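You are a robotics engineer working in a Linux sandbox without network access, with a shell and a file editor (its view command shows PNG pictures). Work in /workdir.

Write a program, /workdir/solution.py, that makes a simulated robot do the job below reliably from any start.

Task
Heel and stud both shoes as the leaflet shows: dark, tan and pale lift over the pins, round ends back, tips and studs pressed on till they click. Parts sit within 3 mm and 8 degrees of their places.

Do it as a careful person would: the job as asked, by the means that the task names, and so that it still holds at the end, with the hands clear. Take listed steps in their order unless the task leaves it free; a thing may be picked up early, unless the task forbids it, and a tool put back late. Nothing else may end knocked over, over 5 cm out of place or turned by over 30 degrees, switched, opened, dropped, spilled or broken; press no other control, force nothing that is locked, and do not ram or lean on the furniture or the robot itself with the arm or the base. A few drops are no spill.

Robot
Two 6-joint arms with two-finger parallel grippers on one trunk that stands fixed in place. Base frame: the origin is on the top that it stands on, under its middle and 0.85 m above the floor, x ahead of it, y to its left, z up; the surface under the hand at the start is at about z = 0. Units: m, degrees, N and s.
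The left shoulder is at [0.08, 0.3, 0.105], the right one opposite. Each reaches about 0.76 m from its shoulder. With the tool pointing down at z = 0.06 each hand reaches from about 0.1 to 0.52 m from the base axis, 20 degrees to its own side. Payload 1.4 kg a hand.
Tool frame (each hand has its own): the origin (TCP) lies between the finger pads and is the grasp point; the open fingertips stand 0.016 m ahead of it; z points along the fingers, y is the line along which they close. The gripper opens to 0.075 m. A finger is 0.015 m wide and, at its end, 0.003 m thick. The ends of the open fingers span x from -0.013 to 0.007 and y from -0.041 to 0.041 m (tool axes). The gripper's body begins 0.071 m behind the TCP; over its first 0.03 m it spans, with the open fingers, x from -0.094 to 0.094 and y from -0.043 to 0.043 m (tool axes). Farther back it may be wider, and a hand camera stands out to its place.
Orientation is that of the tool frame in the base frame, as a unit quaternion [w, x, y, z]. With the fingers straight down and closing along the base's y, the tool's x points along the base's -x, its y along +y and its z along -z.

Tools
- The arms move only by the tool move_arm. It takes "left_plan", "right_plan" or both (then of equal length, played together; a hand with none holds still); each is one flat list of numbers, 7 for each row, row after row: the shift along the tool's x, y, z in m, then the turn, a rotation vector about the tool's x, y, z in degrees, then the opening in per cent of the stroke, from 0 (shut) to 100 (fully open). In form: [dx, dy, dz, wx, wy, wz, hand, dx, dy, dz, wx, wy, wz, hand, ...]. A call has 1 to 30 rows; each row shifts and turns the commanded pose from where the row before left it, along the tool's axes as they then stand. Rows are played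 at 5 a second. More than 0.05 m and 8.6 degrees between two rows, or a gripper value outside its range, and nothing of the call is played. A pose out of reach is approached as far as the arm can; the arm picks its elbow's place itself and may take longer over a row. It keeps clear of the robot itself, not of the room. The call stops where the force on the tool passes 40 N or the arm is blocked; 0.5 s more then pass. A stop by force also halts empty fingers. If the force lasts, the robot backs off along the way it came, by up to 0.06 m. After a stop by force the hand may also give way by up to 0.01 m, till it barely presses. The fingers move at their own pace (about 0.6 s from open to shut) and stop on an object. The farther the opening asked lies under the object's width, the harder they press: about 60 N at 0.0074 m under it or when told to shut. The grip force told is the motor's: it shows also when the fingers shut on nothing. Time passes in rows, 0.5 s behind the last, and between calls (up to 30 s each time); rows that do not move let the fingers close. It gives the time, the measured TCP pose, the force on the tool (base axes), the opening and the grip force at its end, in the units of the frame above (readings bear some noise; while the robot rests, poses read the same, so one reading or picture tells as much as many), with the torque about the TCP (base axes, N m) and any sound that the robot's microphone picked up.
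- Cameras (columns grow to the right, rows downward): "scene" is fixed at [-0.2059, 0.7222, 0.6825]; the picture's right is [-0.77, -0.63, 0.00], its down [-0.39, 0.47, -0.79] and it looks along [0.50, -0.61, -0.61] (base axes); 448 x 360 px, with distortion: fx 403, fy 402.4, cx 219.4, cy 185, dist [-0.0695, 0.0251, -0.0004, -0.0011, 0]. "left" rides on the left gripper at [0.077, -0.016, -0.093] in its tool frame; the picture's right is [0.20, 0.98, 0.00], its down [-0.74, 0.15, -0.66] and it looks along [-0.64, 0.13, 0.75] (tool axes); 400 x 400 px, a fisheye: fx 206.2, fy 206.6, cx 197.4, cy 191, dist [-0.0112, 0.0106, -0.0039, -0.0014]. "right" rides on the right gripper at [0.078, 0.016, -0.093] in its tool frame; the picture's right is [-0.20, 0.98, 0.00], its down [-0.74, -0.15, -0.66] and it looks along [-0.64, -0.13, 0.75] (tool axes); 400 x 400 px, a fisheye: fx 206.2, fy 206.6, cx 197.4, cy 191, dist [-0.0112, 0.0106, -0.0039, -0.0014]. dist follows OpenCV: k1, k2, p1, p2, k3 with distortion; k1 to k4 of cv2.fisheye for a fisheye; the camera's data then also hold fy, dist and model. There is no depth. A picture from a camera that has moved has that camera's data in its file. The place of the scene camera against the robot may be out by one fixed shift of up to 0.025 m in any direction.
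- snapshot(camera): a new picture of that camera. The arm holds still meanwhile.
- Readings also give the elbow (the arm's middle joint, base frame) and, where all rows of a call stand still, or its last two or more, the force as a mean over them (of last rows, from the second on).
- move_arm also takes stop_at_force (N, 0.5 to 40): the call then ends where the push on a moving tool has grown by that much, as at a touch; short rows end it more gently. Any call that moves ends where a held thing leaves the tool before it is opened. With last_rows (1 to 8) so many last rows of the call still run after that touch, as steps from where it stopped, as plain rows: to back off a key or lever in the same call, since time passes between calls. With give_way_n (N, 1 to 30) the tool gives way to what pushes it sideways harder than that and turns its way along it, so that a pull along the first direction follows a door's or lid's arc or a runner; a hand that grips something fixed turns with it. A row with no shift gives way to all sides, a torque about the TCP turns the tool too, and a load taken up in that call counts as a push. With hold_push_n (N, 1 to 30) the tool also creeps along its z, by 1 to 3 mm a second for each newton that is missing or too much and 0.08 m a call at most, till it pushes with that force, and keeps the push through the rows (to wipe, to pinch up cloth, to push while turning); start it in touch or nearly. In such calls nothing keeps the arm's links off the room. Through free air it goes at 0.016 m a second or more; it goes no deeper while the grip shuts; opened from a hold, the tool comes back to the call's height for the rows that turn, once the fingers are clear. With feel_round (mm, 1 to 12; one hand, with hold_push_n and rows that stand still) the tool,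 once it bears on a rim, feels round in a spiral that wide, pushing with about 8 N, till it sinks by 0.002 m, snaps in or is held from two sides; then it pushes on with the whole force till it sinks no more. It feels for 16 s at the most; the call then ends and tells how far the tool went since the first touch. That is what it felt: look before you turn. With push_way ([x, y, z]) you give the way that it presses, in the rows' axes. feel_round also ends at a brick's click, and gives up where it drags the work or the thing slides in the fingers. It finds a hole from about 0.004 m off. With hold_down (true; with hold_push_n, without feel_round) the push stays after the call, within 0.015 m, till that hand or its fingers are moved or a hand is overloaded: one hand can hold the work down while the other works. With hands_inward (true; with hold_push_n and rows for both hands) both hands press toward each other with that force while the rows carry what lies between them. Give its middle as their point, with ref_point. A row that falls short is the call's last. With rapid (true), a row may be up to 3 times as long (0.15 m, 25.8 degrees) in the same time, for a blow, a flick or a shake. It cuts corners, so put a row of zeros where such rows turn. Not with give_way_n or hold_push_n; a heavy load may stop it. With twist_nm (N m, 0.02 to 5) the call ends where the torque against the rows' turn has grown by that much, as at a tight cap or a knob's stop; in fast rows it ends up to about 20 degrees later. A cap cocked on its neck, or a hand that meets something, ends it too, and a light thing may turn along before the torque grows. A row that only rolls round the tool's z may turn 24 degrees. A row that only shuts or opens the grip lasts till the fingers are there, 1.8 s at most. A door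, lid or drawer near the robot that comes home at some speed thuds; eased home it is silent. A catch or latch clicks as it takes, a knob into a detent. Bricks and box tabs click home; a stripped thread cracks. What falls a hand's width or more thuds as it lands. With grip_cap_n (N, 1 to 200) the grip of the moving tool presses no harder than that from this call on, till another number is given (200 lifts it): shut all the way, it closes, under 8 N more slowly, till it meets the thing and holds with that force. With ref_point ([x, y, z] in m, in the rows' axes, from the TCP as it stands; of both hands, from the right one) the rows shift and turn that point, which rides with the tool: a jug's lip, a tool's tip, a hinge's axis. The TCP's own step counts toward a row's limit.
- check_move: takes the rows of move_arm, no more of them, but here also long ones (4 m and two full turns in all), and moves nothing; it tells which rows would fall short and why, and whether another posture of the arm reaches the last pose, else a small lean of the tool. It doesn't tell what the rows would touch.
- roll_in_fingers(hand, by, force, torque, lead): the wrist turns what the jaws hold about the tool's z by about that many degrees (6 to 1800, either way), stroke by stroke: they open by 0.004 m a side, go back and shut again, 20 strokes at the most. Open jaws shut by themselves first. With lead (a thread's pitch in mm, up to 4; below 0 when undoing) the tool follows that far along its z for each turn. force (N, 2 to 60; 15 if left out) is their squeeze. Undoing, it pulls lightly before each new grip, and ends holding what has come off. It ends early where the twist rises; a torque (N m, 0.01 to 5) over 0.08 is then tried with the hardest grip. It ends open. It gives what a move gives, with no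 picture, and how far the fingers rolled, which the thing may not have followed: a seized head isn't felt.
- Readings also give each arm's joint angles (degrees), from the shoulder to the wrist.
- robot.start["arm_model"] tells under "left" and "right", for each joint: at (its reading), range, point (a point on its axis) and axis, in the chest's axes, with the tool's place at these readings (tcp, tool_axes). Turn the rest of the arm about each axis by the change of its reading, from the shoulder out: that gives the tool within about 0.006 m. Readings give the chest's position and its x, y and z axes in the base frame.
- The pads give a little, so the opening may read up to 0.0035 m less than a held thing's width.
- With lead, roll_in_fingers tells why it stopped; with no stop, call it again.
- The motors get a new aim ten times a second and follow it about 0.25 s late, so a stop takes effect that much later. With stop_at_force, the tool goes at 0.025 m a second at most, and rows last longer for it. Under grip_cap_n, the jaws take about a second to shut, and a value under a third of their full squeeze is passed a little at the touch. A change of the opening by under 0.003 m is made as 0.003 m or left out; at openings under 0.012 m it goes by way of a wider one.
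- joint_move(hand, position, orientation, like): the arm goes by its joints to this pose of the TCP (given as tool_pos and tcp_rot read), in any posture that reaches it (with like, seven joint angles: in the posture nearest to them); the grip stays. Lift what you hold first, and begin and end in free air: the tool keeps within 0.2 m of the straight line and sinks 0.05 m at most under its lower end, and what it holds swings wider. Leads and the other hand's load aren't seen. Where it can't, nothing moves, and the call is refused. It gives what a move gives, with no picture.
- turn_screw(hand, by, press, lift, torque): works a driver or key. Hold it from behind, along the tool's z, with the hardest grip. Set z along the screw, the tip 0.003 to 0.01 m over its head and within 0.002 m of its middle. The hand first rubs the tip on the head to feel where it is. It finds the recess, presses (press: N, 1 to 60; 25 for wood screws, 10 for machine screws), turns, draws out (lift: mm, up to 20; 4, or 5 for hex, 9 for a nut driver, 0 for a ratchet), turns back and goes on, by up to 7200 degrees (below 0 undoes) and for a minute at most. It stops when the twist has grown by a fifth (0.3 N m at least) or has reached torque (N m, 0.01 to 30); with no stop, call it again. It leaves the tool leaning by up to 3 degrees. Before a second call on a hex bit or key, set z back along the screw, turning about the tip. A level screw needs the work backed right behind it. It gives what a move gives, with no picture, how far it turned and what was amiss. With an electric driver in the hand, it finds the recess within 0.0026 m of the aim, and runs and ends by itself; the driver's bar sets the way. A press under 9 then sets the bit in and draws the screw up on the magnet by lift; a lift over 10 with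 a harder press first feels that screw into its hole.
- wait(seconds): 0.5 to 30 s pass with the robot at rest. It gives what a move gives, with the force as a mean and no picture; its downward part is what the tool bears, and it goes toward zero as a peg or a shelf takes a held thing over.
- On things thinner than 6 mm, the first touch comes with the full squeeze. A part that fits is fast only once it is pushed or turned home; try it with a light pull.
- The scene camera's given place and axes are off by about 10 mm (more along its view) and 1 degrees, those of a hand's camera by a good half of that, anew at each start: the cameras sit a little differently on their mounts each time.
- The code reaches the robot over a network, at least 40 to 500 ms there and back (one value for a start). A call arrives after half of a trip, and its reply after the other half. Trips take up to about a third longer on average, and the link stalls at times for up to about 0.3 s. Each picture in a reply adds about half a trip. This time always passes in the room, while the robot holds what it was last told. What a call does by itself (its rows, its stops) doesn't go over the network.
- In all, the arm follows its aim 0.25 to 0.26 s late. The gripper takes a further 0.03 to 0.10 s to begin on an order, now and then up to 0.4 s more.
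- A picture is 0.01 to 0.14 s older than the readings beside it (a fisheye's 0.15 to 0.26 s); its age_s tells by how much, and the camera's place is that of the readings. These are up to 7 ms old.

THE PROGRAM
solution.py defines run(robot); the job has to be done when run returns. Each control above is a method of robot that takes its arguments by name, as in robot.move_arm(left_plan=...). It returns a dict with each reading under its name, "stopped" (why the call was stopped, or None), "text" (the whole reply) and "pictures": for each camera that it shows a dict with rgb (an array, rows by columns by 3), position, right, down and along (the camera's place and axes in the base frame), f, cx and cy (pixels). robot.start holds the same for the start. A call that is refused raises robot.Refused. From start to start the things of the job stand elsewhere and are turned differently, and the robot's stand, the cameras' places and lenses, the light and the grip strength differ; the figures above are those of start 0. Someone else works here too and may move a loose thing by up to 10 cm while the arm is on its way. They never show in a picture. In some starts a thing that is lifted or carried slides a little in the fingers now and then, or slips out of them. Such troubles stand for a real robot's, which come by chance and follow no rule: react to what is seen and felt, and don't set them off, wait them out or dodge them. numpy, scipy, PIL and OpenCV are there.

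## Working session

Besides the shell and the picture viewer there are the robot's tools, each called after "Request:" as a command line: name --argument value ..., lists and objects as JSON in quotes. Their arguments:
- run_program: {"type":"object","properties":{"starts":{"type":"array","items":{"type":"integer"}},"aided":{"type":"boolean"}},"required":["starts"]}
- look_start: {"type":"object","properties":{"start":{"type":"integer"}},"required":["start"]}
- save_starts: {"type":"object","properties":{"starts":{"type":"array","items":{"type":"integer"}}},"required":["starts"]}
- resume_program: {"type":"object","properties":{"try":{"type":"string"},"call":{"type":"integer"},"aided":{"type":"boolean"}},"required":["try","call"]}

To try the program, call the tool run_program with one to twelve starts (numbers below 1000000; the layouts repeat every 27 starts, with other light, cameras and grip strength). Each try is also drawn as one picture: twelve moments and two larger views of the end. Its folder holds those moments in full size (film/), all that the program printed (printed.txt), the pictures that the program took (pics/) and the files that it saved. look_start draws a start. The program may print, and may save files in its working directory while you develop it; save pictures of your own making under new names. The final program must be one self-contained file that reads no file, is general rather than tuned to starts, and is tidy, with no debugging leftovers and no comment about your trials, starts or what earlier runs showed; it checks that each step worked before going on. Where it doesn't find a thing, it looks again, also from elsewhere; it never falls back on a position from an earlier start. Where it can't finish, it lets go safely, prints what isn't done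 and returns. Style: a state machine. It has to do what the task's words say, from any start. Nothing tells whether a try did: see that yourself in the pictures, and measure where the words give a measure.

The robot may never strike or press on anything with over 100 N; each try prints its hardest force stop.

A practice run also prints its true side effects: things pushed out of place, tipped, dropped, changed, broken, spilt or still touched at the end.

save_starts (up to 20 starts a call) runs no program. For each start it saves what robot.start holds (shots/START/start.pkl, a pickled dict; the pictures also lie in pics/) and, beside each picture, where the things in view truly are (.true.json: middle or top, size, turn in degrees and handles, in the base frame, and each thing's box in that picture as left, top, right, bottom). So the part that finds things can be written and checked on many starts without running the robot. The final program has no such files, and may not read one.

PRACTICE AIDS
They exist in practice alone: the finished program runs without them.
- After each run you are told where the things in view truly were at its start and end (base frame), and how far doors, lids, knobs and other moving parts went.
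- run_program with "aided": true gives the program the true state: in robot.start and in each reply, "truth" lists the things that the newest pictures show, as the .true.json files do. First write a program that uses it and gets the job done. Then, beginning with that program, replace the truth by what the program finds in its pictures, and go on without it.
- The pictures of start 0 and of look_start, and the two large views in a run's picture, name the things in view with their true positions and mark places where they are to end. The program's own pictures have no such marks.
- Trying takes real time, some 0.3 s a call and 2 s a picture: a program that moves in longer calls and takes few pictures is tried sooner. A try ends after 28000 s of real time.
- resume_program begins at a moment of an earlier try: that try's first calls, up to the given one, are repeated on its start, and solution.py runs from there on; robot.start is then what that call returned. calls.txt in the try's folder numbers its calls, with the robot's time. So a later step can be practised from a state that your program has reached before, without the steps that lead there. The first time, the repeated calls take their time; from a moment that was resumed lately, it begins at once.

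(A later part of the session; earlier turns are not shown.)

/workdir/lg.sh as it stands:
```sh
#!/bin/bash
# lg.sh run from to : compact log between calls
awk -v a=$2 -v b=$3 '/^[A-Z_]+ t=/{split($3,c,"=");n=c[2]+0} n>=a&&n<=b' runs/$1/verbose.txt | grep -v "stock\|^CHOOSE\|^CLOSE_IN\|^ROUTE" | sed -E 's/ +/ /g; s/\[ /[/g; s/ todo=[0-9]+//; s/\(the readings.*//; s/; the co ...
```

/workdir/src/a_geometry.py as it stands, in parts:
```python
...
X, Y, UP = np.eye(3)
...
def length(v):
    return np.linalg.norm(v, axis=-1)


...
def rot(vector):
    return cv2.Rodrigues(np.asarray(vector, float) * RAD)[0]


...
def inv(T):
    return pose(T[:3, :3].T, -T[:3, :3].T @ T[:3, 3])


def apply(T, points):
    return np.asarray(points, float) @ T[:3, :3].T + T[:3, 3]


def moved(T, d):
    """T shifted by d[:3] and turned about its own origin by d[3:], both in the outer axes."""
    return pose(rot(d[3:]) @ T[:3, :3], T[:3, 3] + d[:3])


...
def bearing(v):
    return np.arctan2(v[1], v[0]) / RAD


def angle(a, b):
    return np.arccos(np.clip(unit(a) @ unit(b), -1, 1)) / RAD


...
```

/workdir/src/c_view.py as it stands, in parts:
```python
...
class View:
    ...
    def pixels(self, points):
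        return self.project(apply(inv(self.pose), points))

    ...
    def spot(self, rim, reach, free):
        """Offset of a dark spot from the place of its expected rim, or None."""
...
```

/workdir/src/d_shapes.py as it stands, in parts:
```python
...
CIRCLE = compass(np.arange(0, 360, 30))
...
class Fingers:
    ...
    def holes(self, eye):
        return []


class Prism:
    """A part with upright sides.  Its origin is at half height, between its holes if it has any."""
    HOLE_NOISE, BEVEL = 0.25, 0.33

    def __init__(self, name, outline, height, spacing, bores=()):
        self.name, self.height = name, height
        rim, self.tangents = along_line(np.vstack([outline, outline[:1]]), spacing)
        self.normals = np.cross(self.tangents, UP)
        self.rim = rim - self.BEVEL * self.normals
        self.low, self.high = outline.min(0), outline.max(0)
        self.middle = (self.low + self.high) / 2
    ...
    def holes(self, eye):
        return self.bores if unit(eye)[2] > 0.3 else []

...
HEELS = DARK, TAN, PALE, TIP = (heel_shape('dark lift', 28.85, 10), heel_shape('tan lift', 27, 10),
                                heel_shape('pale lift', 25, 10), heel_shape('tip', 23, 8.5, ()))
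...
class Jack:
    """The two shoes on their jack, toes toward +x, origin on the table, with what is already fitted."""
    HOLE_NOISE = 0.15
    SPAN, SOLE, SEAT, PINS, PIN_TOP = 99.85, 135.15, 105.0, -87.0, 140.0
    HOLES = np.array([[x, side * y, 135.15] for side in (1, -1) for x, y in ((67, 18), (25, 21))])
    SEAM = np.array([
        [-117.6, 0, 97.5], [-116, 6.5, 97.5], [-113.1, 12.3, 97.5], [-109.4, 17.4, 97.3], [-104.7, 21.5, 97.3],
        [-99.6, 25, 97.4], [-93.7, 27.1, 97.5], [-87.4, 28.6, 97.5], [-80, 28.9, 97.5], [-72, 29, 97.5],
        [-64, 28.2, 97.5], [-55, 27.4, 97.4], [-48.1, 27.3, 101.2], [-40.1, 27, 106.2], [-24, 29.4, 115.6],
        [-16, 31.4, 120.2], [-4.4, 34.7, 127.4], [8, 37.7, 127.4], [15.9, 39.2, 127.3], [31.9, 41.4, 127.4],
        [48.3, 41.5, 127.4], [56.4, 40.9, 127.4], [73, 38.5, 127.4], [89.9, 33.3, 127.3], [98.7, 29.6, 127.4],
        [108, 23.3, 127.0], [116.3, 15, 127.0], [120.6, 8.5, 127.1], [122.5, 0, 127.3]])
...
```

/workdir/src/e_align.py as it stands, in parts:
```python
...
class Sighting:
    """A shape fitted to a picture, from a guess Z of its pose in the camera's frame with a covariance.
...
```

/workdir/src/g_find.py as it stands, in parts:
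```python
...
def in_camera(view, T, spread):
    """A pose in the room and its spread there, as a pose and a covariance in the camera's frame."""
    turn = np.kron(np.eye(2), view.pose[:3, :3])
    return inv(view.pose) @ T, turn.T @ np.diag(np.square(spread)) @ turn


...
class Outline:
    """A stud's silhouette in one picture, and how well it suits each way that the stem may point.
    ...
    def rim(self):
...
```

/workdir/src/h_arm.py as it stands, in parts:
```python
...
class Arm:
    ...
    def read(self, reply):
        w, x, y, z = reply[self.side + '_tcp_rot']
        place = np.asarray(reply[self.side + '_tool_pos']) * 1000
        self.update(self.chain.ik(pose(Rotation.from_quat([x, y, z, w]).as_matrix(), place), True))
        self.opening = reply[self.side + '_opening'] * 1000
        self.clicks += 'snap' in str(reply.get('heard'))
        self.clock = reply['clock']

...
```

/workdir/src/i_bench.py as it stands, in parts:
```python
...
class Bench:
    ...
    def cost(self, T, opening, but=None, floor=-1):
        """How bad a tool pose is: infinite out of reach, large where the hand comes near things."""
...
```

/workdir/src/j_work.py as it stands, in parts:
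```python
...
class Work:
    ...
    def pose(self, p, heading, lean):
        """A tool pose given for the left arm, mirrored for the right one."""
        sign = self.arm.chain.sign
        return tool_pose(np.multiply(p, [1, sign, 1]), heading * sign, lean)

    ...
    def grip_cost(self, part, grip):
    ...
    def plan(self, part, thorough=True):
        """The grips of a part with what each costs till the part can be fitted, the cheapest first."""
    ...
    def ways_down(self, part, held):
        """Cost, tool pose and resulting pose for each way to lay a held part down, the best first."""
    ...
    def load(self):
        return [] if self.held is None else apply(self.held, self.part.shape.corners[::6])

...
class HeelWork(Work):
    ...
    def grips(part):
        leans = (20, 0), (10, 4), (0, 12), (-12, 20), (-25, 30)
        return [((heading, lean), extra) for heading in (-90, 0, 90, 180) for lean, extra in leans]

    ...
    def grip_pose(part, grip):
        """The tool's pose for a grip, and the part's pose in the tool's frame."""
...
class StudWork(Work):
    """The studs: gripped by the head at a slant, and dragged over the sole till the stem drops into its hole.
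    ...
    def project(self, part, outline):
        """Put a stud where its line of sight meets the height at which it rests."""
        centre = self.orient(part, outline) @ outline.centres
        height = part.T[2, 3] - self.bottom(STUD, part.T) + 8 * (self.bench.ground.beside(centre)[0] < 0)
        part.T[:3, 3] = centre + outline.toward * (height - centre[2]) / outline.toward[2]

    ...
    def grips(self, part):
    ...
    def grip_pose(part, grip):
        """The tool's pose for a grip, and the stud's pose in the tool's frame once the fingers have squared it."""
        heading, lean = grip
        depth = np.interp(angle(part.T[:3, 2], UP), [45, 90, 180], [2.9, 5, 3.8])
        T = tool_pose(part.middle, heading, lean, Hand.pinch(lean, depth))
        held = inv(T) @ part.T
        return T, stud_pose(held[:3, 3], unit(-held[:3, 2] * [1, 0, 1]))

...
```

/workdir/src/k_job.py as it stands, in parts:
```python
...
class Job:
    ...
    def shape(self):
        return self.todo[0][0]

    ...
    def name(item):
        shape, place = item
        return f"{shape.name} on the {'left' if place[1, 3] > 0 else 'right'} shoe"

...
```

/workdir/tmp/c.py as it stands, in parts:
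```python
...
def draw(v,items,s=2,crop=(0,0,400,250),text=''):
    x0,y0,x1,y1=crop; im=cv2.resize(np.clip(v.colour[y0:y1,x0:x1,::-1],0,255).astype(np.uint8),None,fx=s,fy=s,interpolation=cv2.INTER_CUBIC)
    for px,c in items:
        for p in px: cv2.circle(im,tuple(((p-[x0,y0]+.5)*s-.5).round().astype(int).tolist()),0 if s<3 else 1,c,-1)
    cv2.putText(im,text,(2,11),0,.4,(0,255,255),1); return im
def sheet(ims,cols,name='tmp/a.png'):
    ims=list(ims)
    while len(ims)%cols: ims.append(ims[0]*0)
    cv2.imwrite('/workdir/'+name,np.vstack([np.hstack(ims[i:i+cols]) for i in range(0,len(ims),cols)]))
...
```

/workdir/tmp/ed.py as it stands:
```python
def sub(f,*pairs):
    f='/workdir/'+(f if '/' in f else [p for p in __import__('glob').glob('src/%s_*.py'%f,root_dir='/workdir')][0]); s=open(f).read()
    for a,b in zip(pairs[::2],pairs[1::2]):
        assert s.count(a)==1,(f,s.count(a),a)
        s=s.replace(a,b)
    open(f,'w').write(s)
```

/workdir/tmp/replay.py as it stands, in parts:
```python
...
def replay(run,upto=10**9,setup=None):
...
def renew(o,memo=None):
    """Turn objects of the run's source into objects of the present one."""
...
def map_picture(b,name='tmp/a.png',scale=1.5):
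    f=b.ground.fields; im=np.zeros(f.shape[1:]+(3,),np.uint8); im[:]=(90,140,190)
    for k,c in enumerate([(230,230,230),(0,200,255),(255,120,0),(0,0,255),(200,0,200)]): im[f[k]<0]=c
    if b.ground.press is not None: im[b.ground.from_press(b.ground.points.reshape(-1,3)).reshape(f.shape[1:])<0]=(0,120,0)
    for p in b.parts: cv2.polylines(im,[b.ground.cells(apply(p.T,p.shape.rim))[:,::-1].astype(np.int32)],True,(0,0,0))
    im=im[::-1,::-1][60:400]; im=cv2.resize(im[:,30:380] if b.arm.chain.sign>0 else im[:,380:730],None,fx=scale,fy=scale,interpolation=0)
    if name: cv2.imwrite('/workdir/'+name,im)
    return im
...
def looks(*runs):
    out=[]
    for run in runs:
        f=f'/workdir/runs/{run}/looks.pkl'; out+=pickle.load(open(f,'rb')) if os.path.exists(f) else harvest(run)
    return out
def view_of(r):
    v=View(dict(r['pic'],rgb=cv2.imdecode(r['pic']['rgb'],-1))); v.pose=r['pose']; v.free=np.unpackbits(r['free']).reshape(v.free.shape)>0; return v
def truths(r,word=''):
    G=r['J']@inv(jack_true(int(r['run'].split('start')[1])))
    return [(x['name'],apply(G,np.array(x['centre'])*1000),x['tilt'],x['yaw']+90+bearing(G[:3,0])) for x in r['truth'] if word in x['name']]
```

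View /workdir/tmp/a.png

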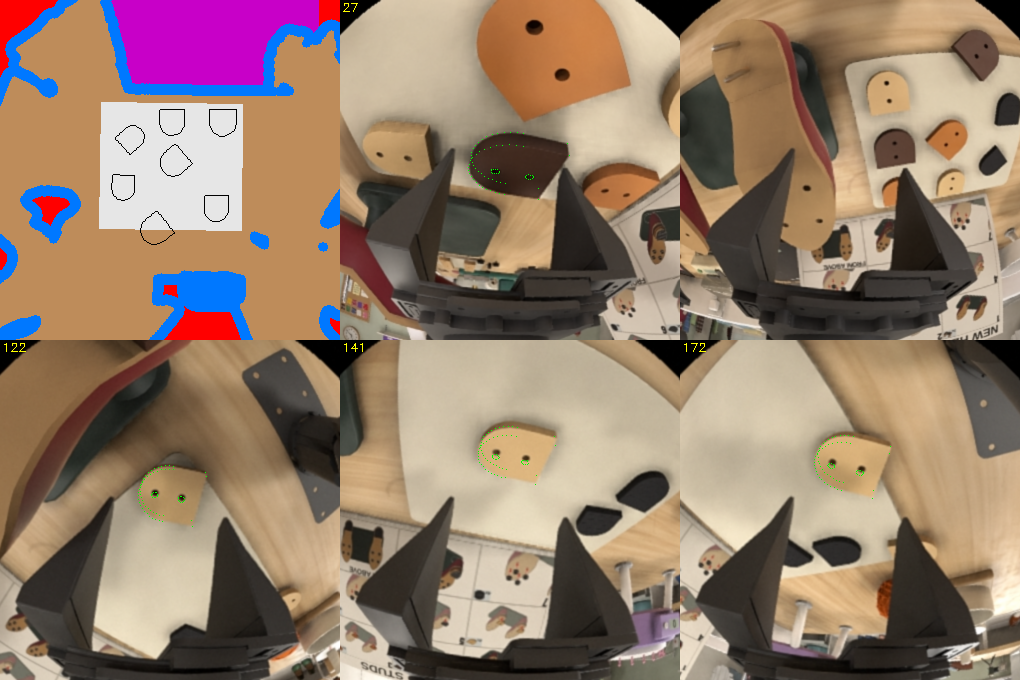

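```bash
cd /workdir && cat src/e_align.py; cat > tmp/t.py <<'E'
exec(open('/workdir/tmp/replay.py').read())
D={r['n']:r for r in looks('023_start14')}
def fit(r):
    T=r['T'] if r['held'] is None else r['tool']@r['held']
    v=view_of(r); sh=[s for s in HEELS if s.name==r['shape']][0]; c=v.project(apply(inv(v.pose),T[:3,3]))[...].round().astype(int)
    return draw(v,[(v.project(apply(inv(v.pose)@T,np.vstack([sh.corners,*sh.bores]))),(0,255,0))],3,(c[0]-55,c[1]-42,c[0]+55,c[1]+42),str(r['n']))
sheet([fit(D[n]) for n in (122,133,137,141,149,152,179,184)],4)
E
python3 tmp/t.py
```

```text
# ---------------------------------------------------------------------------- fitting a shape to a picture

def marks(view, shape, Z, free):
    """Edge points of a shape at pose Z (camera frame), with their pixels and outward picture normals."""
    points, tangents, outward = shape.edges(inv(Z)[:3, 3])
    points = apply(Z, points)
    px = view.project(points)
    along = unit(view.project(points + 0.1 * tangents @ Z[:3, :3].T) - px)
    normals = along[:, ::-1] * [1, -1]
    normals *= np.sign(((view.project(points + 0.1 * unit(outward) @ Z[:3, :3].T) - px) * normals).sum(1))[:, None]
    seen = view.within(px, free)
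    return points[seen], px[seen], normals[seen]


def pixel_motion(view, points, origin):
    """How the pixels of points move with each of the six motions of their body (n, 2, 6)."""
    px = view.project(points)
    shift = np.stack([(view.project(points + 0.05 * axis) - px) / 0.05 for axis in np.eye(3)], -1)
    return np.concatenate([shift, np.cross((points - origin)[:, None], shift) * RAD], -1)


def edge_score(view, shape, px, normals, width):
    """Mean strength of the edges at these pixels, for any number of leading axes."""
    inner, outer = (view.sample(px + side * width * normals, how=cv2.INTER_LINEAR) for side in (-1, 1))
    return np.clip(shape.contrast(inner, outer, inner, outer) / view.light, 0, 0.25).mean(-1)


class Sighting:
    """A shape fitted to a picture, from a guess Z of its pose in the camera's frame with a covariance.

    Z is then the fitted pose, `information` and `pull` are what the picture alone says about it,
    and `share` is the part of the expected marks that were found.
    """
    EDGE_NOISE = 0.45
    NUISANCE = np.array([0.3, 0.15, 0.15])

    def __init__(self, view, shape, Z, covariance, free=None):
        self.view, self.shape, self.Z = view, shape, Z
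        self.free = view.free if free is None else free
        self.share = self.count = self.holes = self.surprise = 0
        points, px, normals = marks(view, shape, Z, self.free)
        d, reach = self.shift(points, px, normals, covariance) if len(points) >= 6 else (np.zeros(6), 4)
        prior = np.zeros((9, 9))
        prior[:6, :6], prior[6:, 6:] = np.linalg.inv(covariance), np.diag(self.NUISANCE ** -2.0)
        state = np.r_[d, 0, 0, 0]
        for reach in [*np.geomspace(reach, 2, 2 + int(reach / 2)), 2]:
            self.Z = moved(Z, state[:6])
            J, offsets, noise, expected = self.match(np.round(2 * reach) / 2)
            if len(J) < 5:
                return
            step = np.r_[np.zeros(6), state[6:]]
            for _ in range(3):
                weights = 1 / noise ** 2 / (1 + ((offsets - J @ step) / (noise + 0.3 * (reach - 2)) / 1.5) ** 2)
                H, g = J.T @ (J * weights[:, None]), J.T @ (weights * offsets)
                step = np.linalg.solve(H + prior, g - prior[:, :6] @ state[:6])
            state = np.r_[state[:6] + step[:6], step[6:]]
        blend = H[:6, 6:] @ np.linalg.inv(H[6:, 6:] + prior[6:, 6:])
        self.information = H[:6, :6] - blend @ H[6:, :6]
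        self.pull = g[:6] - blend @ g[6:] - self.information @ step[:6]
        self.Z = moved(Z, state[:6])
        self.covariance = np.linalg.inv(self.information + prior[:6, :6])
        self.surprise = np.sqrt(state[:6] @ prior[:6, :6] @ state[:6])
        close = np.abs(offsets - J @ step) < 1.7 * noise
        self.count, self.share = close.sum(), close.sum() / expected
        self.holes = close[len(J) - 2 * self.holes:].reshape(-1, 2).all(1).sum()

    def shift(self, points, px, normals, covariance):
        """First motion, from the picture shift that suits the edges best, and the reach left to search."""
        motion = pixel_motion(self.view, points, self.Z[:3, 3])
        common = motion.mean(0)
        spread = common @ covariance @ common.T + np.eye(2)
        span = min(3 * np.sqrt(np.linalg.eigvalsh(spread)[-1]), 60)
        pace = max(1.0, span / 12)
        ticks = np.arange(-int(span / pace), int(span / pace) + 1) * pace
        shifts = np.stack(np.meshgrid(ticks, ticks), -1).reshape(-1, 2)
        few = slice(None, None, len(px) // 60 + 1)
        score = edge_score(self.view, self.shape, px[few] + shifts[:, None], normals[few], max(1.5, pace))
        score *= 1 - 0.02 * ((shifts @ np.linalg.inv(spread)) * shifts).sum(1)
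        gain = covariance @ common.T @ np.linalg.inv(spread)
        across = np.einsum('ni,nij->nj', normals, motion)
        left = ((across @ (covariance - gain @ common @ covariance)) * across).sum(1)
        return gain @ shifts[score.argmax()], np.clip(2 * np.sqrt(left.mean()) + pace, 3, 10)

    def match(self, reach):
        """Rows of the linear fit for the marks found within reach, and how many were expected."""
        view, Z = self.view, self.Z
        points, px, normals = marks(view, self.shape, Z, self.free)
        offsets, strength = view.edges(px, normals, reach, self.shape.contrast)
        found, expected = strength > 0, len(points)
        crowding = np.clip(2.5 / np.median(length(np.diff(px, axis=0))), 1, 4) if len(px) > 1 else 1
        noise = self.EDGE_NOISE * np.sqrt(crowding * (1 + (0.08 / strength[found]) ** 2))
        points, normals, offsets, swell = points[found], normals[found], offsets[found], np.ones(found.sum())
        self.holes = 0
        for rim in self.shape.holes(inv(Z)[:3, 3]):
            rim = apply(Z, rim)
            offset = view.spot(view.project(rim), reach, self.free)
            if offset is not None:
                blur = 0.2 + self.shape.HOLE_NOISE * view.focal[0] / length(rim[0])
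                points, normals = np.vstack([points, rim.mean(0), rim.mean(0)]), np.vstack([normals, np.eye(2)])
                offsets, noise, swell = np.r_[offsets, offset], np.r_[noise, blur, blur], np.r_[swell, 0, 0]
                expected, self.holes = expected + 2, self.holes + 1
        J = np.einsum('ni,nij->nj', normals, pixel_motion(view, points, Z[:3, 3]))
        return np.c_[J, swell, normals], offsets, noise, expected
```

View /workdir/tmp/a.png

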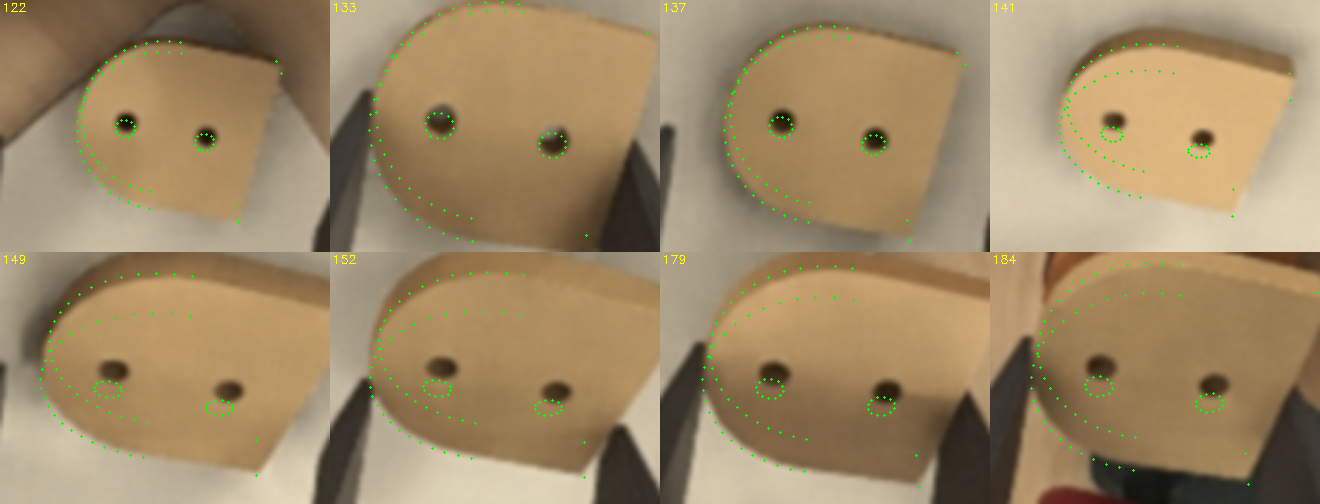

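```bash
cd /workdir && sed -n 44,144p src/c_view.py
```

```text
    def __init__(self, picture):
        self.focal = np.array([picture['f'], picture['fy']])
        self.centre = np.array([picture['cx'], picture['cy']])
        self.lens = np.asarray(picture['dist'], float)
        axes = np.array([picture['right'], picture['down'], picture['along']]).T
        self.read = self.pose = pose(nearest_rotation(axes), np.asarray(picture['position']) * 1000)
        self.colour = cv2.GaussianBlur(np.asarray(picture['rgb'], np.float32), (0, 0), 0.6)
        self.grey = self.colour.mean(2)
        rows, columns = np.indices(self.grey.shape)
        self.open = ((np.hypot(columns - self.centre[0], rows - self.centre[1]) < self.focal[0] * 1.03)
                     & (rows > 3) & (rows < self.LAST_ROW) & (columns > 3) & (columns < columns.max() - 3))
        self.light = np.percentile(self.grey[self.open], 75)
        self.free = self.open.copy()

    def bend(self, a):
        s, k = a * a, self.lens
        return a * (1 + s * (k[0] + s * (k[1] + s * (k[2] + s * k[3]))))

    def project(self, points):
        """Pixels of points given in the camera's frame."""
        r = np.hypot(points[..., 0], points[..., 1]) + 1e-9
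        a = np.arctan2(r, points[..., 2])
        bent = self.bend(np.minimum(a, 1.45)) + np.maximum(a - 1.45, 0)
        return points[..., :2] * (bent / r)[..., None] * self.focal + self.centre

    def pixels(self, points):
        return self.project(apply(inv(self.pose), points))

    def rays(self, px):
        """Directions in the camera's frame."""
        m = (px - self.centre) / self.focal
        a = bent = length(m) + 1e-9
        for _ in range(5):
            a = a + bent - self.bend(a)
        return np.concatenate([m * (np.sin(a) / bent)[..., None], np.cos(a)[..., None]], -1)

    def sample(self, px, image=None, how=cv2.INTER_CUBIC):
        image = self.colour if image is None else image
        flat = np.asarray(px, np.float32).reshape(-1, 2)
        if not len(flat):
            return np.zeros(px.shape[:-1] + image.shape[2:], image.dtype)
        grid = np.resize(flat, (len(flat) // 1024 + 1, 1024, 2))
        values = cv2.remap(image, grid, None, how).reshape(grid.size // 2, -1)
        return values[:len(flat)].reshape(px.shape[:-1] + image.shape[2:])

    def within(self, px, mask):
        return self.sample(px, mask.view(np.uint8), cv2.INTER_NEAREST) > 0

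    def at(self, points):
        """Colours at points of the room, and whether the picture shows them."""
        px = self.pixels(points)
        return self.sample(px), self.within(px, self.free)

    def cover(self, points, margin):
        """Mask of what a convex body with these points (camera frame) hides."""
        mask = np.zeros(self.grey.shape, np.uint8)
        hull = cv2.convexHull(self.project(points).round().astype(np.int32))
        cv2.fillConvexPoly(mask, hull, 1)
        cv2.polylines(mask, [hull], True, 1, 2 * margin + 1)
        return mask > 0

    def edges(self, px, normals, reach, contrast):
        """Offset along its normal of the best edge near each pixel, and that edge's strength."""
        t = np.arange(-reach - 3, reach + 3.1, 0.5)
        along = normals[:, ::-1] * [-1, 1]
        spread = np.array([-0.8, 0, 0.8])[:, None] * along[:, None, None]
        profile = self.sample(px[:, None, None] + t[:, None, None] * normals[:, None, None] + spread).mean(2)
        step = contrast(profile[:, 3:-7], profile[:, 7:-3], profile[:, :-10], profile[:, 10:]) / self.light
        t, middle = t[6:-6], step[:, 1:-1]
        peak = (middle >= step[:, :-2]) & (middle > step[:, 2:]) & (middle > 0.04)
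        score = peak * np.sqrt(np.maximum(middle, 0)) * np.exp(-0.5 * (t / (0.8 * reach)) ** 2)
        i, k = np.arange(len(px)), score.argmax(1)
        a, b, c = step[i, k], step[i, k + 1], step[i, k + 2]
        found = score[i, k] > 0
        return t[k] + found * 0.25 * (a - c) / np.minimum(a - 2 * b + c, -1e-6), found * b

    def spot(self, rim, reach, free):
        """Offset of a dark spot from the place of its expected rim, or None."""
        middle = rim.mean(0)
        half = np.abs(rim - middle).max(0) + 2.5
        at = middle
        for grow in (reach, reach / 2, 0, 0):
            size = np.ceil(half + grow).astype(int)
            grid = np.mgrid[-size[0]:size[0] + 1, -size[1]:size[1] + 1].reshape(2, -1).T
            radius = length(grid / (half + grow))
            window = grid[radius <= 1] + at
            seen = self.within(window, free)
            if seen.mean() < (0.6 if grow else 0.97):
                return None
            grey = self.sample(window[seen], self.grey)
            ground = np.median(grey[radius[radius <= 1][seen] > 0.7])
            dark = np.maximum(1 - grey / ground, 0)
            if dark.max() < 0.17:
                return None
            weight = np.maximum(dark - 0.35 * dark.max(), 0)
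            at = weight @ window[seen] / weight.sum()
        if length(at - middle) > reach + 1 or weight[radius[radius <= 1][seen] > 0.8].sum() > 0.12 * weight.sum():
            return None
        return at - middle
```

```bash
cd /workdir && cat > tmp/mk_heel.py <<'E'
exec(open('/workdir/tmp/replay.py').read())
import io,contextlib
SH={s.name:s for s in HEELS}; out=[]
for run in ['023_start%d'%n for n in (2,7,8,9,10,11,12,14)]+['022_start4']:
    with contextlib.redirect_stdout(io.StringIO()): R=looks(run)
    for r in R:
        if r['shape'] in SH and r['state'] in('reach','close_in','turn','route','carry','fit') :
            T=r['T'] if r['held'] is None else r['tool']@r['held']; v=view_of(r); Z=inv(v.pose)@T
            f=Sighting(v,SH[r['shape']],Z,np.diag([.5,.5,.5,.5,.5,.5])**2)
            out.append(dict(r,Z=Z,holes=f.holes,share=f.share))
pickle.dump(out,open('/workdir/tmp/heel.pkl','wb'))
import collections
C=collections.Counter((r['shape'][:4],r['held'] is not None,int(r['holes'])) for r in out)
for s in('dark','tan ','pale'): print(s,[[C[s,h,k] for k in range(3)] for h in(False,True)])
print([(r['run'][9:],r['n']) for r in out if r['shape'][:3] in('tan','pal') and r['holes']<2 and r['state']!='fit'])
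E
time python3 tmp/mk_heel.py
```

```text
Still running in the background as job /tmp/bash_jobs.1000/677783b5e489 (pid 7394).
```

```bash
cd /workdir && ./lg.sh 023_start12 548 608 140 | grep -v "^REACH\|settle" | head -40; echo ...; ./lg.sh 023_start12 763 772 140 | head; echo ...7; ./lg.sh 023_start7 654 700 140 | grep -v "^REACH\|settle" | head -32
```

```text
ADVANCE t=868 call=548
 plan stud [218.5 -388.5 11.2] ['1:294/35', '2:282/35', '3:270/35']
 locate True o30 #552 [216.6 -389. 10.3] off [2.7 0. 54.6] | err [-2.1 2.1 -1.4] tilt 0/0
 locate True o32 #554 [216.6 -388.2 11.6] off [-0.7 -1.1 16.4] | err [-2.2 2.9 -0.2] tilt 0/0
 locate True o30 #556 [216.7 -388. 11.9] off [-1.6 1.3 -0.9] | err [-2. 2. 7.] tilt 158/0
RETHINK t=884 call=557
 plan stud [280.4 -380.5 14.1] ['78:-92/35', '78:-80/35', '80:-68/35']
 locate True o33 #561 [281.4 -381.9 13.4] off [-2.7 -1.2 53.4] | err [-0.3 4.5 1.7] tilt 0/0
RETHINK t=891 call=561
 plan stud [281.4 -381.9 13.4] ['1:306/35', '1:294/35', '2:282/35']
 locate True o34 #565 [280.1 -384.2 10.6] off [1.4 2.4 57.3] | err [-1.9 1.9 -1.1] tilt 0/0
 locate True o28 #567 [279.7 -383.6 11.9] off [-0.6 -1. 16.2] | err [-2.3 2.5 0.2] tilt 0/0
 locate True o16 #569 [279.4 -383.5 12.1] off [-1.2 -1.2 -1.6] | err [-2.9 3.7 0.6] tilt 15/0
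RETHINK t=904 call=570
 plan stud [279.4 -383.5 12.1] ['24:299/20']
 locate True o31 #574 [279.5 -383. 12.1] off [-0.4 -1.3 54.6] | err [-2.7 3.4 0.5] tilt 0/0
RETHINK t=911 call=574
 plan stud [217.9 -388.1 11.5] ['1:294/35', '2:282/35', '3:306/35']
 locate True o29 #578 [217.5 -387.8 10.2] off [-2.7 1.4 54.1] | err [-1.8 3.4 -1.5] tilt 0/0
 locate True o31 #580 [216.6 -386.3 12.2] off [0.8 -2.7 15.6] | err [-2.8 5.1 0.6] tilt 0/0
 locate True o31 #582 [216.8 -386.7 12. ] off [-2. 0.6 -0. ] | err [-2.7 3.4 7.1] tilt 157/0
RETHINK t=924 call=583
 plan stud [279.5 -383. 12.1] ['2:294/35', '2:282/35', '4:270/35']
 locate True o34 #587 [279.8 -382.9 11.1] off [-0. -0.8 56. ] | err [-2.6 3.7 -0.5] tilt 0/0
 locate True o15 #589 [278.5 -378.7 16.2] off [0.2 -5.1 12.7] | err [-4. 8.2 4.6] tilt 0/0
 locate True o17 #591 [277.4 -375.3 19.9] off [-0.1 -2.3 -3.8] | err [-5.1 9.1 14.2] tilt 132/0
RETHINK t=938 call=592
 plan stud [216.8 -386.7 12. ] ['81:-79/35', '81:-91/35', '81:-67/35']
 locate True o30 #596 [217.1 -387.3 11.4] off [-1. -0.2 54.4] | err [-2.5 4.6 -0.2] tilt 0/0
RETHINK t=943 call=596
 plan stud [217.1 -387.3 11.4] ['1:294/35', '2:282/35', '3:306/35']
 locate True o29 #600 [216.9 -388.4 10.6] off [-0.3 1.3 56.2] | err [-2.7 3.4 -0.9] tilt 0/0
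 locate True o31 #602 [216.8 -388.2 11.1] off [-1.1 -0.6 17.1] | err [-2.8 3.6 -0.5] tilt 0/0
 locate True o32 #604 [217.1 -387.8 11.7] off [-1.6 1.1 -1.5] | err [-2.4 5.4 0.4] tilt 22/0
RETHINK t=958 call=605
 plan stud [217.1 -387.8 11.7] ['2:265/13', '2:277/13', '3:301/13']
 locate True o36 #609 [217.4 -388.5 11.7] off [-1.6 0.5 54.8] | err [-2.3 3.3 0.1] tilt 0/0
...
ADVANCE t=1210 call=763
REACH t=1210 call=763
 plan stud [216.5 -389.1 11.5] ['1:294/35', '2:282/35', '3:270/35']
 locate True o30 #767 [216.9 -388.9 10.2] off [-2.5 -0.2 54.9] | err [-1.6 1.1 -1.2] tilt 0/0
 locate True o31 #769 [217.1 -388.6 10.9] off [-2.2 -0.1 16.3] | err [-1.4 1.5 -0.5] tilt 0/0
 settle 10.9 -> 11.4 board 14
 locate True o31 #771 [216.8 -387.8 12. ] off [-0.4 0.8 -1.8] | err [-1.5 3.6 0.8] tilt 22/0
RETHINK t=1226 call=772
SEARCH t=1226 call=772
SEARCH t=1226 call=772
...7
 plan stud [387.7 -242. 7.4] ['40:55/-15', '41:67/-15', '69:55/35']
 locate True o30 #665 [387.3 -242.2 7.5] off [0. 1.2 53.5] | err [0.9 0.5 -1.6] tilt 90/90
 locate True o32 #667 [387.1 -242. 7.5] off [0.3 0.3 16.1] | err [0.8 0.6 -1.6] tilt 90/90
 locate True o29 #669 [386.8 -242.2 8.7] off [-1.1 -0.4 -1.8] | err [0.4 0.3 -0.4] tilt 90/90
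 locate True o17 #671 [386.9 -241.8 8.8] off [-0.6 -0.8 -2.2] | err [1.3 0.6 -1.6] tilt 68/90
RETHINK t=929 call=672
 plan stud [386.9 -241.8 8.8] ['16:83/-30']
 locate True o31 #676 [387.1 -242. 8.7] off [-2.8 -0.3 56.3] | err [4.4 6.3 0.6] tilt 106/90
RETHINK t=933 call=676
 plan stud [387.1 -242. 8.7] ['38:57/35', '44:405/35', '46:69/35']
 locate True o32 #680 [386.3 -242.2 8.4] off [0.3 0.4 55.3] | err [-0.2 0.2 -0.7] tilt 90/90
RETHINK t=939 call=680
 plan stud [386.3 -242.2 8.4] ['39:57/-15', '40:69/-15', '69:57/35']
 locate True o29 #684 [386.6 -242.1 8.4] off [-1. 0.6 55. ] | err [0.2 0.2 -0.7] tilt 90/90
 locate True o31 #686 [386.5 -242.1 8.3] off [-0.9 0.3 16.5] | err [0.1 0.2 -0.8] tilt 90/90
 locate True o15 #688 [386.7 -241.8 8.9] off [-1.1 0.1 -3.2] | err [0.5 0.8 -1.7] tilt 65/90
RETHINK t=952 call=689
 plan stud [386.7 -241.8 8.9] ['43:60/-15', '43:72/-15', '77:-120/-30']
 locate True o27 #693 [386.7 -242.2 8.9] off [0.9 1.8 57.8] | err [0.6 0.3 -1.9] tilt 62/90
 locate True o33 #695 [386.6 -242.5 8.8] off [-1.3 0.3 18.2] | err [0.2 -0.3 -0.3] tilt 90/90
RETHINK t=960 call=696
 plan stud [386.6 -242.5 8.8] ['38:60/-15', '40:72/-15', '69:60/35']
 locate True o29 #700 [386.7 -242.4 8.8] off [1.6 0.8 55.5] | err [0.4 -0.1 -0.3] tilt 90/90
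 locate True o32 #702 [386.6 -242.8 8.7] off [0.4 -0.2 17.2] | err [0.3 -0.6 -0.4] tilt 90/90
 locate True o16 #704 [386.9 -242.5 9. ] off [-1.1 -1.5 -2.2] | err [0.9 -0.1 -1.6] tilt 65/90
```

```bash
cd /workdir && cat /tmp/bash_jobs.1000/677783b5e489/stdout; cat > tmp/sv.py <<'E'
# sv.py run:n ... : crops round the believed stud with rim points found
import sys
args=sys.argv[1:]
exec(open('/workdir/tmp/replay.py').read())
ims=[]; C={}
for a in args:
    run,ns=a.split(':'); R={r['n']:r for r in looks(run)}
    for n in map(int,ns.split(',')):
        r=R[n]; v=view_of(r); T=r['tool']@r['held'] if r['held'] is not None else r['T']
        c=v.pixels(T[:3,3]).round().astype(int); o=Outline(v,v.pose,T[:3,3],3)
        it=[(v.pixels(o.centre+o.rim()@o.plane),(0,255,0))]
        txt='%d o%d'%(n,o.agreed)
        if o.agreed: txt+=' t%.0f'%StudWork.TILTS[o.cost.argmin()]
        ims.append(draw(v,it,4,(c[0]-28,c[1]-28,c[0]+28,c[1]+28),txt))
sheet(ims,min(len(ims),6))
E
python3 tmp/sv.py 023_start12:554,556,569,589,591,604 023_start7:667,669,671,676,688,693
```

```text
dark [[0, 5, 83], [13, 22, 101]]
tan  [[0, 1, 62], [9, 6, 76]]
pale [[26, 2, 78], [79, 18, 94]]
[('2', 168), ('2', 179), ('2', 183), ('8', 191), ('8', 195), ('8', 217), ('10', 164), ('10', 166), ('10', 168), ('10', 170), ('10', 172), ('10', 214), ('10', 216), ('10', 218), ('10', 220), ('10', 222), ('10', 225), ('10', 233), ('10', 237), ('10', 239), ('10', 241), ('10', 243), ('10', 245), ('10', 248), ('10', 251), ('11', 222), ('11', 226), ('12', 156), ('12', 158), ('12', 208), ('12', 212), ('14', 122), ('14', 124), ('14', 126), ('14', 129), ('14', 133), ('14', 137), ('14', 141), ('14', 143), ('14', 145), ('14', 147), ('14', 149), ('14', 152), ('14', 172), ('14', 174), ('14', 176), ('14', 179), ('14', 182), ('14',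 276), ('14', 285), ('14', 287), ('14', 289), ('14', 291), ('14', 294), ('14', 297), ('14', 373), ('4', 153)]
```

View /workdir/tmp/a.png

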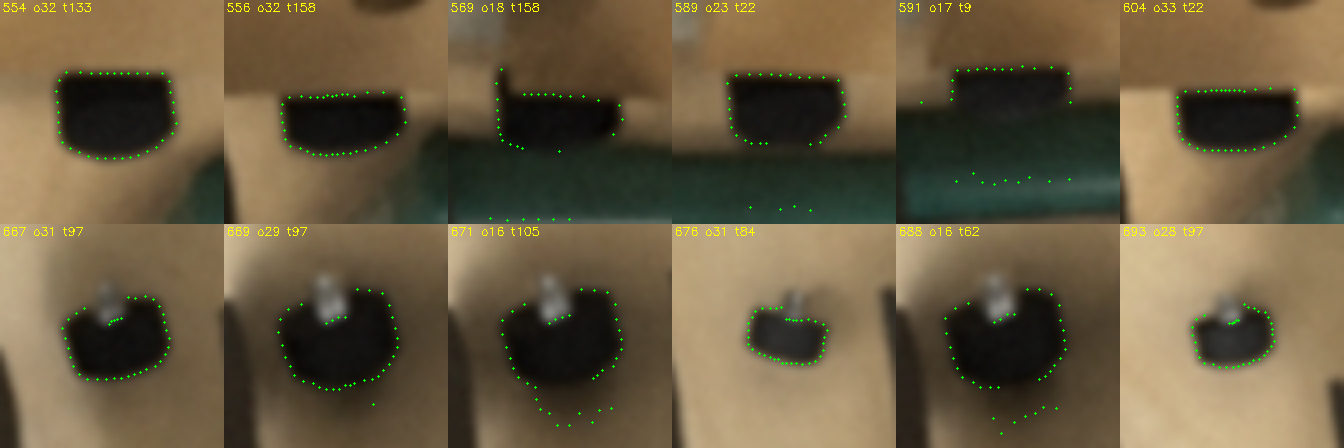

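```bash
cd /workdir && cat > tmp/t_heel.py <<'E'
exec(open('/workdir/tmp/replay.py').read())
SH={s.name:s for s in HEELS}; R=pickle.load(open('/workdir/tmp/heel.pkl','rb'))
rng=np.random.default_rng(0); import collections
C=collections.defaultdict(list); bad=[]
for i,r in enumerate(R):
    s=SH[r['shape']]
    if s is TIP or (s is not PALE and i%3) or (r['state']=='fit' and i%2): continue
    v=view_of(r); held=r['held'] is not None
    sp=np.array([1.5,1.5,1.5,2.5,2.5,2] if held else [4,4,4,3,3,4.])
    T=v.pose@r['Z']
    if not held:
        tr=min(truths(r,s.name.split()[0]),key=lambda t:length(t[1]-T[:3,3]))
        if tr[2]%180==0: T=pose(rot(UP*bearing(T[:3,0])),T[:3,3])
    T=moved(T,rng.normal(size=6)*sp*.6)
    f=Sighting(v,s,*in_camera(v,T,sp))
    tilt=angle((v.pose@f.Z)[:3,2],UP) if not held and tr[2]%180==0 else np.nan
    C[s.name[:4],held].append((f.holes==2,f.holes==0,f.share,tilt,tilt>4))
    if f.holes==0: bad.append((r['run'][9:],r['n']))
for k in sorted(C): print(k,len(C[k]),'h2 h0 share tilt tilt>4',np.nanmean(np.array(C[k],float),0))
print(bad[:40])
E
time python3 tmp/t_heel.py 2>&1 | grep -v Warn
```

```text
  for k in sorted(C): print(k,len(C[k]),'h2 h0 share tilt tilt>4',np.nanmean(np.array(C[k],float),0))
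('dark', False) 28 h2 h0 share tilt tilt>4 [0.96 0.   0.97 0.63 0.  ]
('dark', True) 34 h2 h0 share tilt tilt>4 [0.85 0.09 0.93  nan 0.  ]
('pale', False) 106 h2 h0 share tilt tilt>4 [0.81 0.15 0.96 1.67 0.12]
('pale', True) 138 h2 h0 share tilt tilt>4 [0.57 0.34 0.94  nan 0.  ]
('tan ', False) 18 h2 h0 share tilt tilt>4 [0.94 0.   0.99 0.39 0.  ]
('tan ', True) 25 h2 h0 share tilt tilt>4 [0.88 0.04 0.98  nan 0.  ]
[('2', 73), ('8', 63), ('8', 191), ('10', 170), ('10', 172), ('10', 207), ('10', 214), ('10', 216), ('10', 218), ('10', 239), ('10', 245), ('10', 248), ('10', 251), ('12', 98), ('12', 208), ('14', 115), ('14', 122), ('14', 124), ('14', 126), ('14', 137), ('14', 141), ('14', 143), ('14', 149), ('14', 152), ('14', 174), ('14', 176), ('14', 179), ('14', 182), ('14', 184), ('14', 188), ('14', 195), ('14', 199), ('14', 206), ('14', 213), ('14', 217), ('14', 221), ('14', 228), ('14', 235), ('14', 239), ('14', 243)]
real	0m8.866s
user	0m8.419s
sys	0m0.577s
```

```bash
cd /workdir/tmp && cat > e.py <<'E'
from ed import sub
sub('e', '''            step = np.r_[np.zeros(6), state[6:]]
            for _ in range(3):
                weights = 1 / noise ** 2 / (1 + ((offsets - J @ step) / (noise + 0.3 * (reach - 2)) / 1.5) ** 2)
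''', '''            step = np.r_[np.zeros(6), state[6:]]
            tolerance = 1.5 * (noise + 0.3 * (reach - 2)) + shape.HOLE_REACH * (J[:, 6] == 0)
            for _ in range(4):
                weights = 1 / noise ** 2 / (1 + ((offsets - J @ step) / tolerance) ** 2)
''', '''view.spot(view.project(rim), reach, self.free)''', '''view.spot(view.project(rim), reach + self.shape.HOLE_REACH, self.free)''')
sub('d', '''    HOLE_NOISE, BEVEL = 0.25, 0.33''', '''    HOLE_NOISE, HOLE_REACH, BEVEL = 0.25, 5, 0.33''', '''    HOLE_NOISE = 0.15
''', '''    HOLE_NOISE, HOLE_REACH = 0.15, 0
''')
E
python3 e.py; sed -n 1,38p ../src/d_shapes.py; python3 t_heel.py 2>&1 | grep -v "Warn\|for k"
```

```text
# ---------------------------------------------------------------------------- shapes
# A shape gives the edge points (with their tangents and a direction toward their outer side) and the
# rims of the holes that an eye at a given place sees, and says how its edges stand out in a picture.

CIRCLE = compass(np.arange(0, 360, 30))


def along_line(nodes, spacing):
    """Evenly spread points of a polyline, with their tangents."""
    run = np.r_[0, np.cumsum(length(np.diff(nodes, axis=0)))]
    count = int(run[-1] / spacing)
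    places = (np.arange(count) + 0.5) * run[-1] / count
    before, points, after = (np.stack([np.interp(places + d, run, c) for c in nodes.T], -1) for d in (-0.5, 0, 0.5))
    return points, unit(after - before)


def brighter_outside(inner, outer, far_inner, far_outer):
    return (outer - inner).mean(-1)


class Fingers:
    HOLE_NOISE = 0
    contrast = staticmethod(brighter_outside)

    def __init__(self, opening):
        points, tangents = along_line(Hand.EDGE + Y * opening / 2, 2.5)
        self.back = np.tile(points[:, 0] < -3, 2)
        self.points, self.tangents = (np.vstack([a, a * [1, -1, 1]]) for a in (points, tangents))
        self.outward = np.vstack([points - [-5, opening / 2 + 3, -15], (points - [-5, opening / 2 + 3, -15]) * [1, -1, 1]])

    def edges(self, eye):
        seen = ~self.back | ((self.points[:, 1] - eye[1]) * np.sign(self.points[:, 1]) > 8)
        return self.points[seen], self.tangents[seen], self.outward[seen]

    def holes(self, eye):
        return []

('dark', False) 28 h2 h0 share tilt tilt>4 [1.   0.   0.97 0.65 0.  ]
('dark', True) 34 h2 h0 share tilt tilt>4 [0.88 0.06 0.93  nan 0.  ]
('pale', False) 106 h2 h0 share tilt tilt>4 [0.88 0.11 0.95 1.33 0.08]
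('pale', True) 138 h2 h0 share tilt tilt>4 [0.58 0.33 0.9   nan 0.  ]
('tan ', False) 18 h2 h0 share tilt tilt>4 [1.   0.   0.99 0.38 0.  ]
('tan ', True) 25 h2 h0 share tilt tilt>4 [0.88 0.08 0.98  nan 0.  ]
[('2', 73), ('2', 159), ('2', 168), ('10', 170), ('10', 172), ('10', 207), ('10', 245), ('10', 248), ('10', 251), ('12', 98), ('14', 115), ('14', 122), ('14', 126), ('14', 137), ('14', 141), ('14', 143), ('14', 149), ('14', 152), ('14', 174), ('14', 176), ('14', 179), ('14', 182), ('14', 184), ('14', 188), ('14', 195), ('14', 199), ('14', 206), ('14', 213), ('14', 217), ('14', 221), ('14', 228), ('14', 235), ('14', 239), ('14', 243), ('14', 251), ('14', 255), ('14', 259), ('14', 266), ('14', 272), ('14', 276)]
```

```bash
cd /workdir/tmp && cat > e.py <<'E'
from ed import sub
sub('e', '''        found, expected = strength > 0, len(points)
''', '''        spots = [(rim, view.spot(view.project(rim), reach + self.shape.HOLE_REACH, self.free))
                 for rim in apply(Z, np.reshape(self.shape.holes(inv(Z)[:3, 3]), (-1, len(CIRCLE), 3)))]
        spots = [(rim, offset) for rim, offset in spots if offset is not None]
        found, expected, self.holes = strength > 0, len(points) + 2 * len(spots), len(spots)
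        if spots and reach > 2:  # a lift's lower edge is easily taken for the upper one beside it
            found &= apply(inv(Z), points)[:, 2] > 0
''', '''        self.holes = 0
        for rim in self.shape.holes(inv(Z)[:3, 3]):
            rim = apply(Z, rim)
            offset = view.spot(view.project(rim), reach + self.shape.HOLE_REACH, self.free)
            if offset is not None:
                blur = 0.2 + self.shape.HOLE_NOISE * view.focal[0] / length(rim[0])
                points, normals = np.vstack([points, rim.mean(0), rim.mean(0)]), np.vstack([normals, np.eye(2)])
                offsets, noise, swell = np.r_[offsets, offset], np.r_[noise, blur, blur], np.r_[swell, 0, 0]
                expected, self.holes = expected + 2, self.holes + 1
''', '''        for rim, offset in spots:
            blur = 0.2 + self.shape.HOLE_NOISE * view.focal[0] / length(rim[0])
            points, normals = np.vstack([points, rim.mean(0), rim.mean(0)]), np.vstack([normals, np.eye(2)])
            offsets, noise, swell = np.r_[offsets, offset], np.r_[noise, blur, blur], np.r_[swell, 0, 0]
''')
sub('d', '''    HOLE_NOISE = 0
''', '''    HOLE_NOISE = HOLE_REACH = 0
''')
E
python3 e.py; python3 t_heel.py 2>&1 | grep -v "Warn\|for k"
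```

```text
('dark', False) 28 h2 h0 share tilt tilt>4 [1.   0.   0.97 0.65 0.  ]
('dark', True) 34 h2 h0 share tilt tilt>4 [0.88 0.06 0.93  nan 0.  ]
('pale', False) 106 h2 h0 share tilt tilt>4 [0.99 0.01 0.97 0.9  0.01]
('pale', True) 138 h2 h0 share tilt tilt>4 [0.88 0.02 0.97  nan 0.  ]
('tan ', False) 18 h2 h0 share tilt tilt>4 [1.   0.   0.99 0.38 0.  ]
('tan ', True) 25 h2 h0 share tilt tilt>4 [0.88 0.08 0.98  nan 0.  ]
[('2', 73), ('2', 159), ('2', 168), ('10', 207), ('12', 98), ('14', 115), ('14', 126), ('4', 166)]
```

```bash
cd /workdir && cat > tmp/t.py <<'E'
exec(open('/workdir/tmp/replay.py').read())
job=renew(replay('023_start9',60)); w=job.work; b=w.bench
p=[p for p in b.parts if p.shape is DARK][0]; print(p.T[:3,2],p.middle, w.plan(p,False)[:2])
for c,g in sorted((w.grip_cost(p,g)[0],g) for g,e in w.grips(p))[:3]:
    T,h=w.grip_pose(p,g); print(c,g,[round(x[0]) for x in w.ways_down(p,h)[:2]])
print(b.spots(p,p.shape.radius+14))
map_picture(b,scale=1.2)
E
python3 tmp/t.py | cut -c1-170
```

```text
[-0.25  0.01  0.97] [179.89 395.48  13.28] [(np.float64(61.27501125646618), (0, -12)), (np.float64(69.05232006063073), (90, -25))]
0.05232006063073976 (90, -25) []
0.6808913239386122 (180, -25) []
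1.372838928368715 (0, -25) []
[array([390., 160.,   0.]), array([330.,  70.,   0.])]
```

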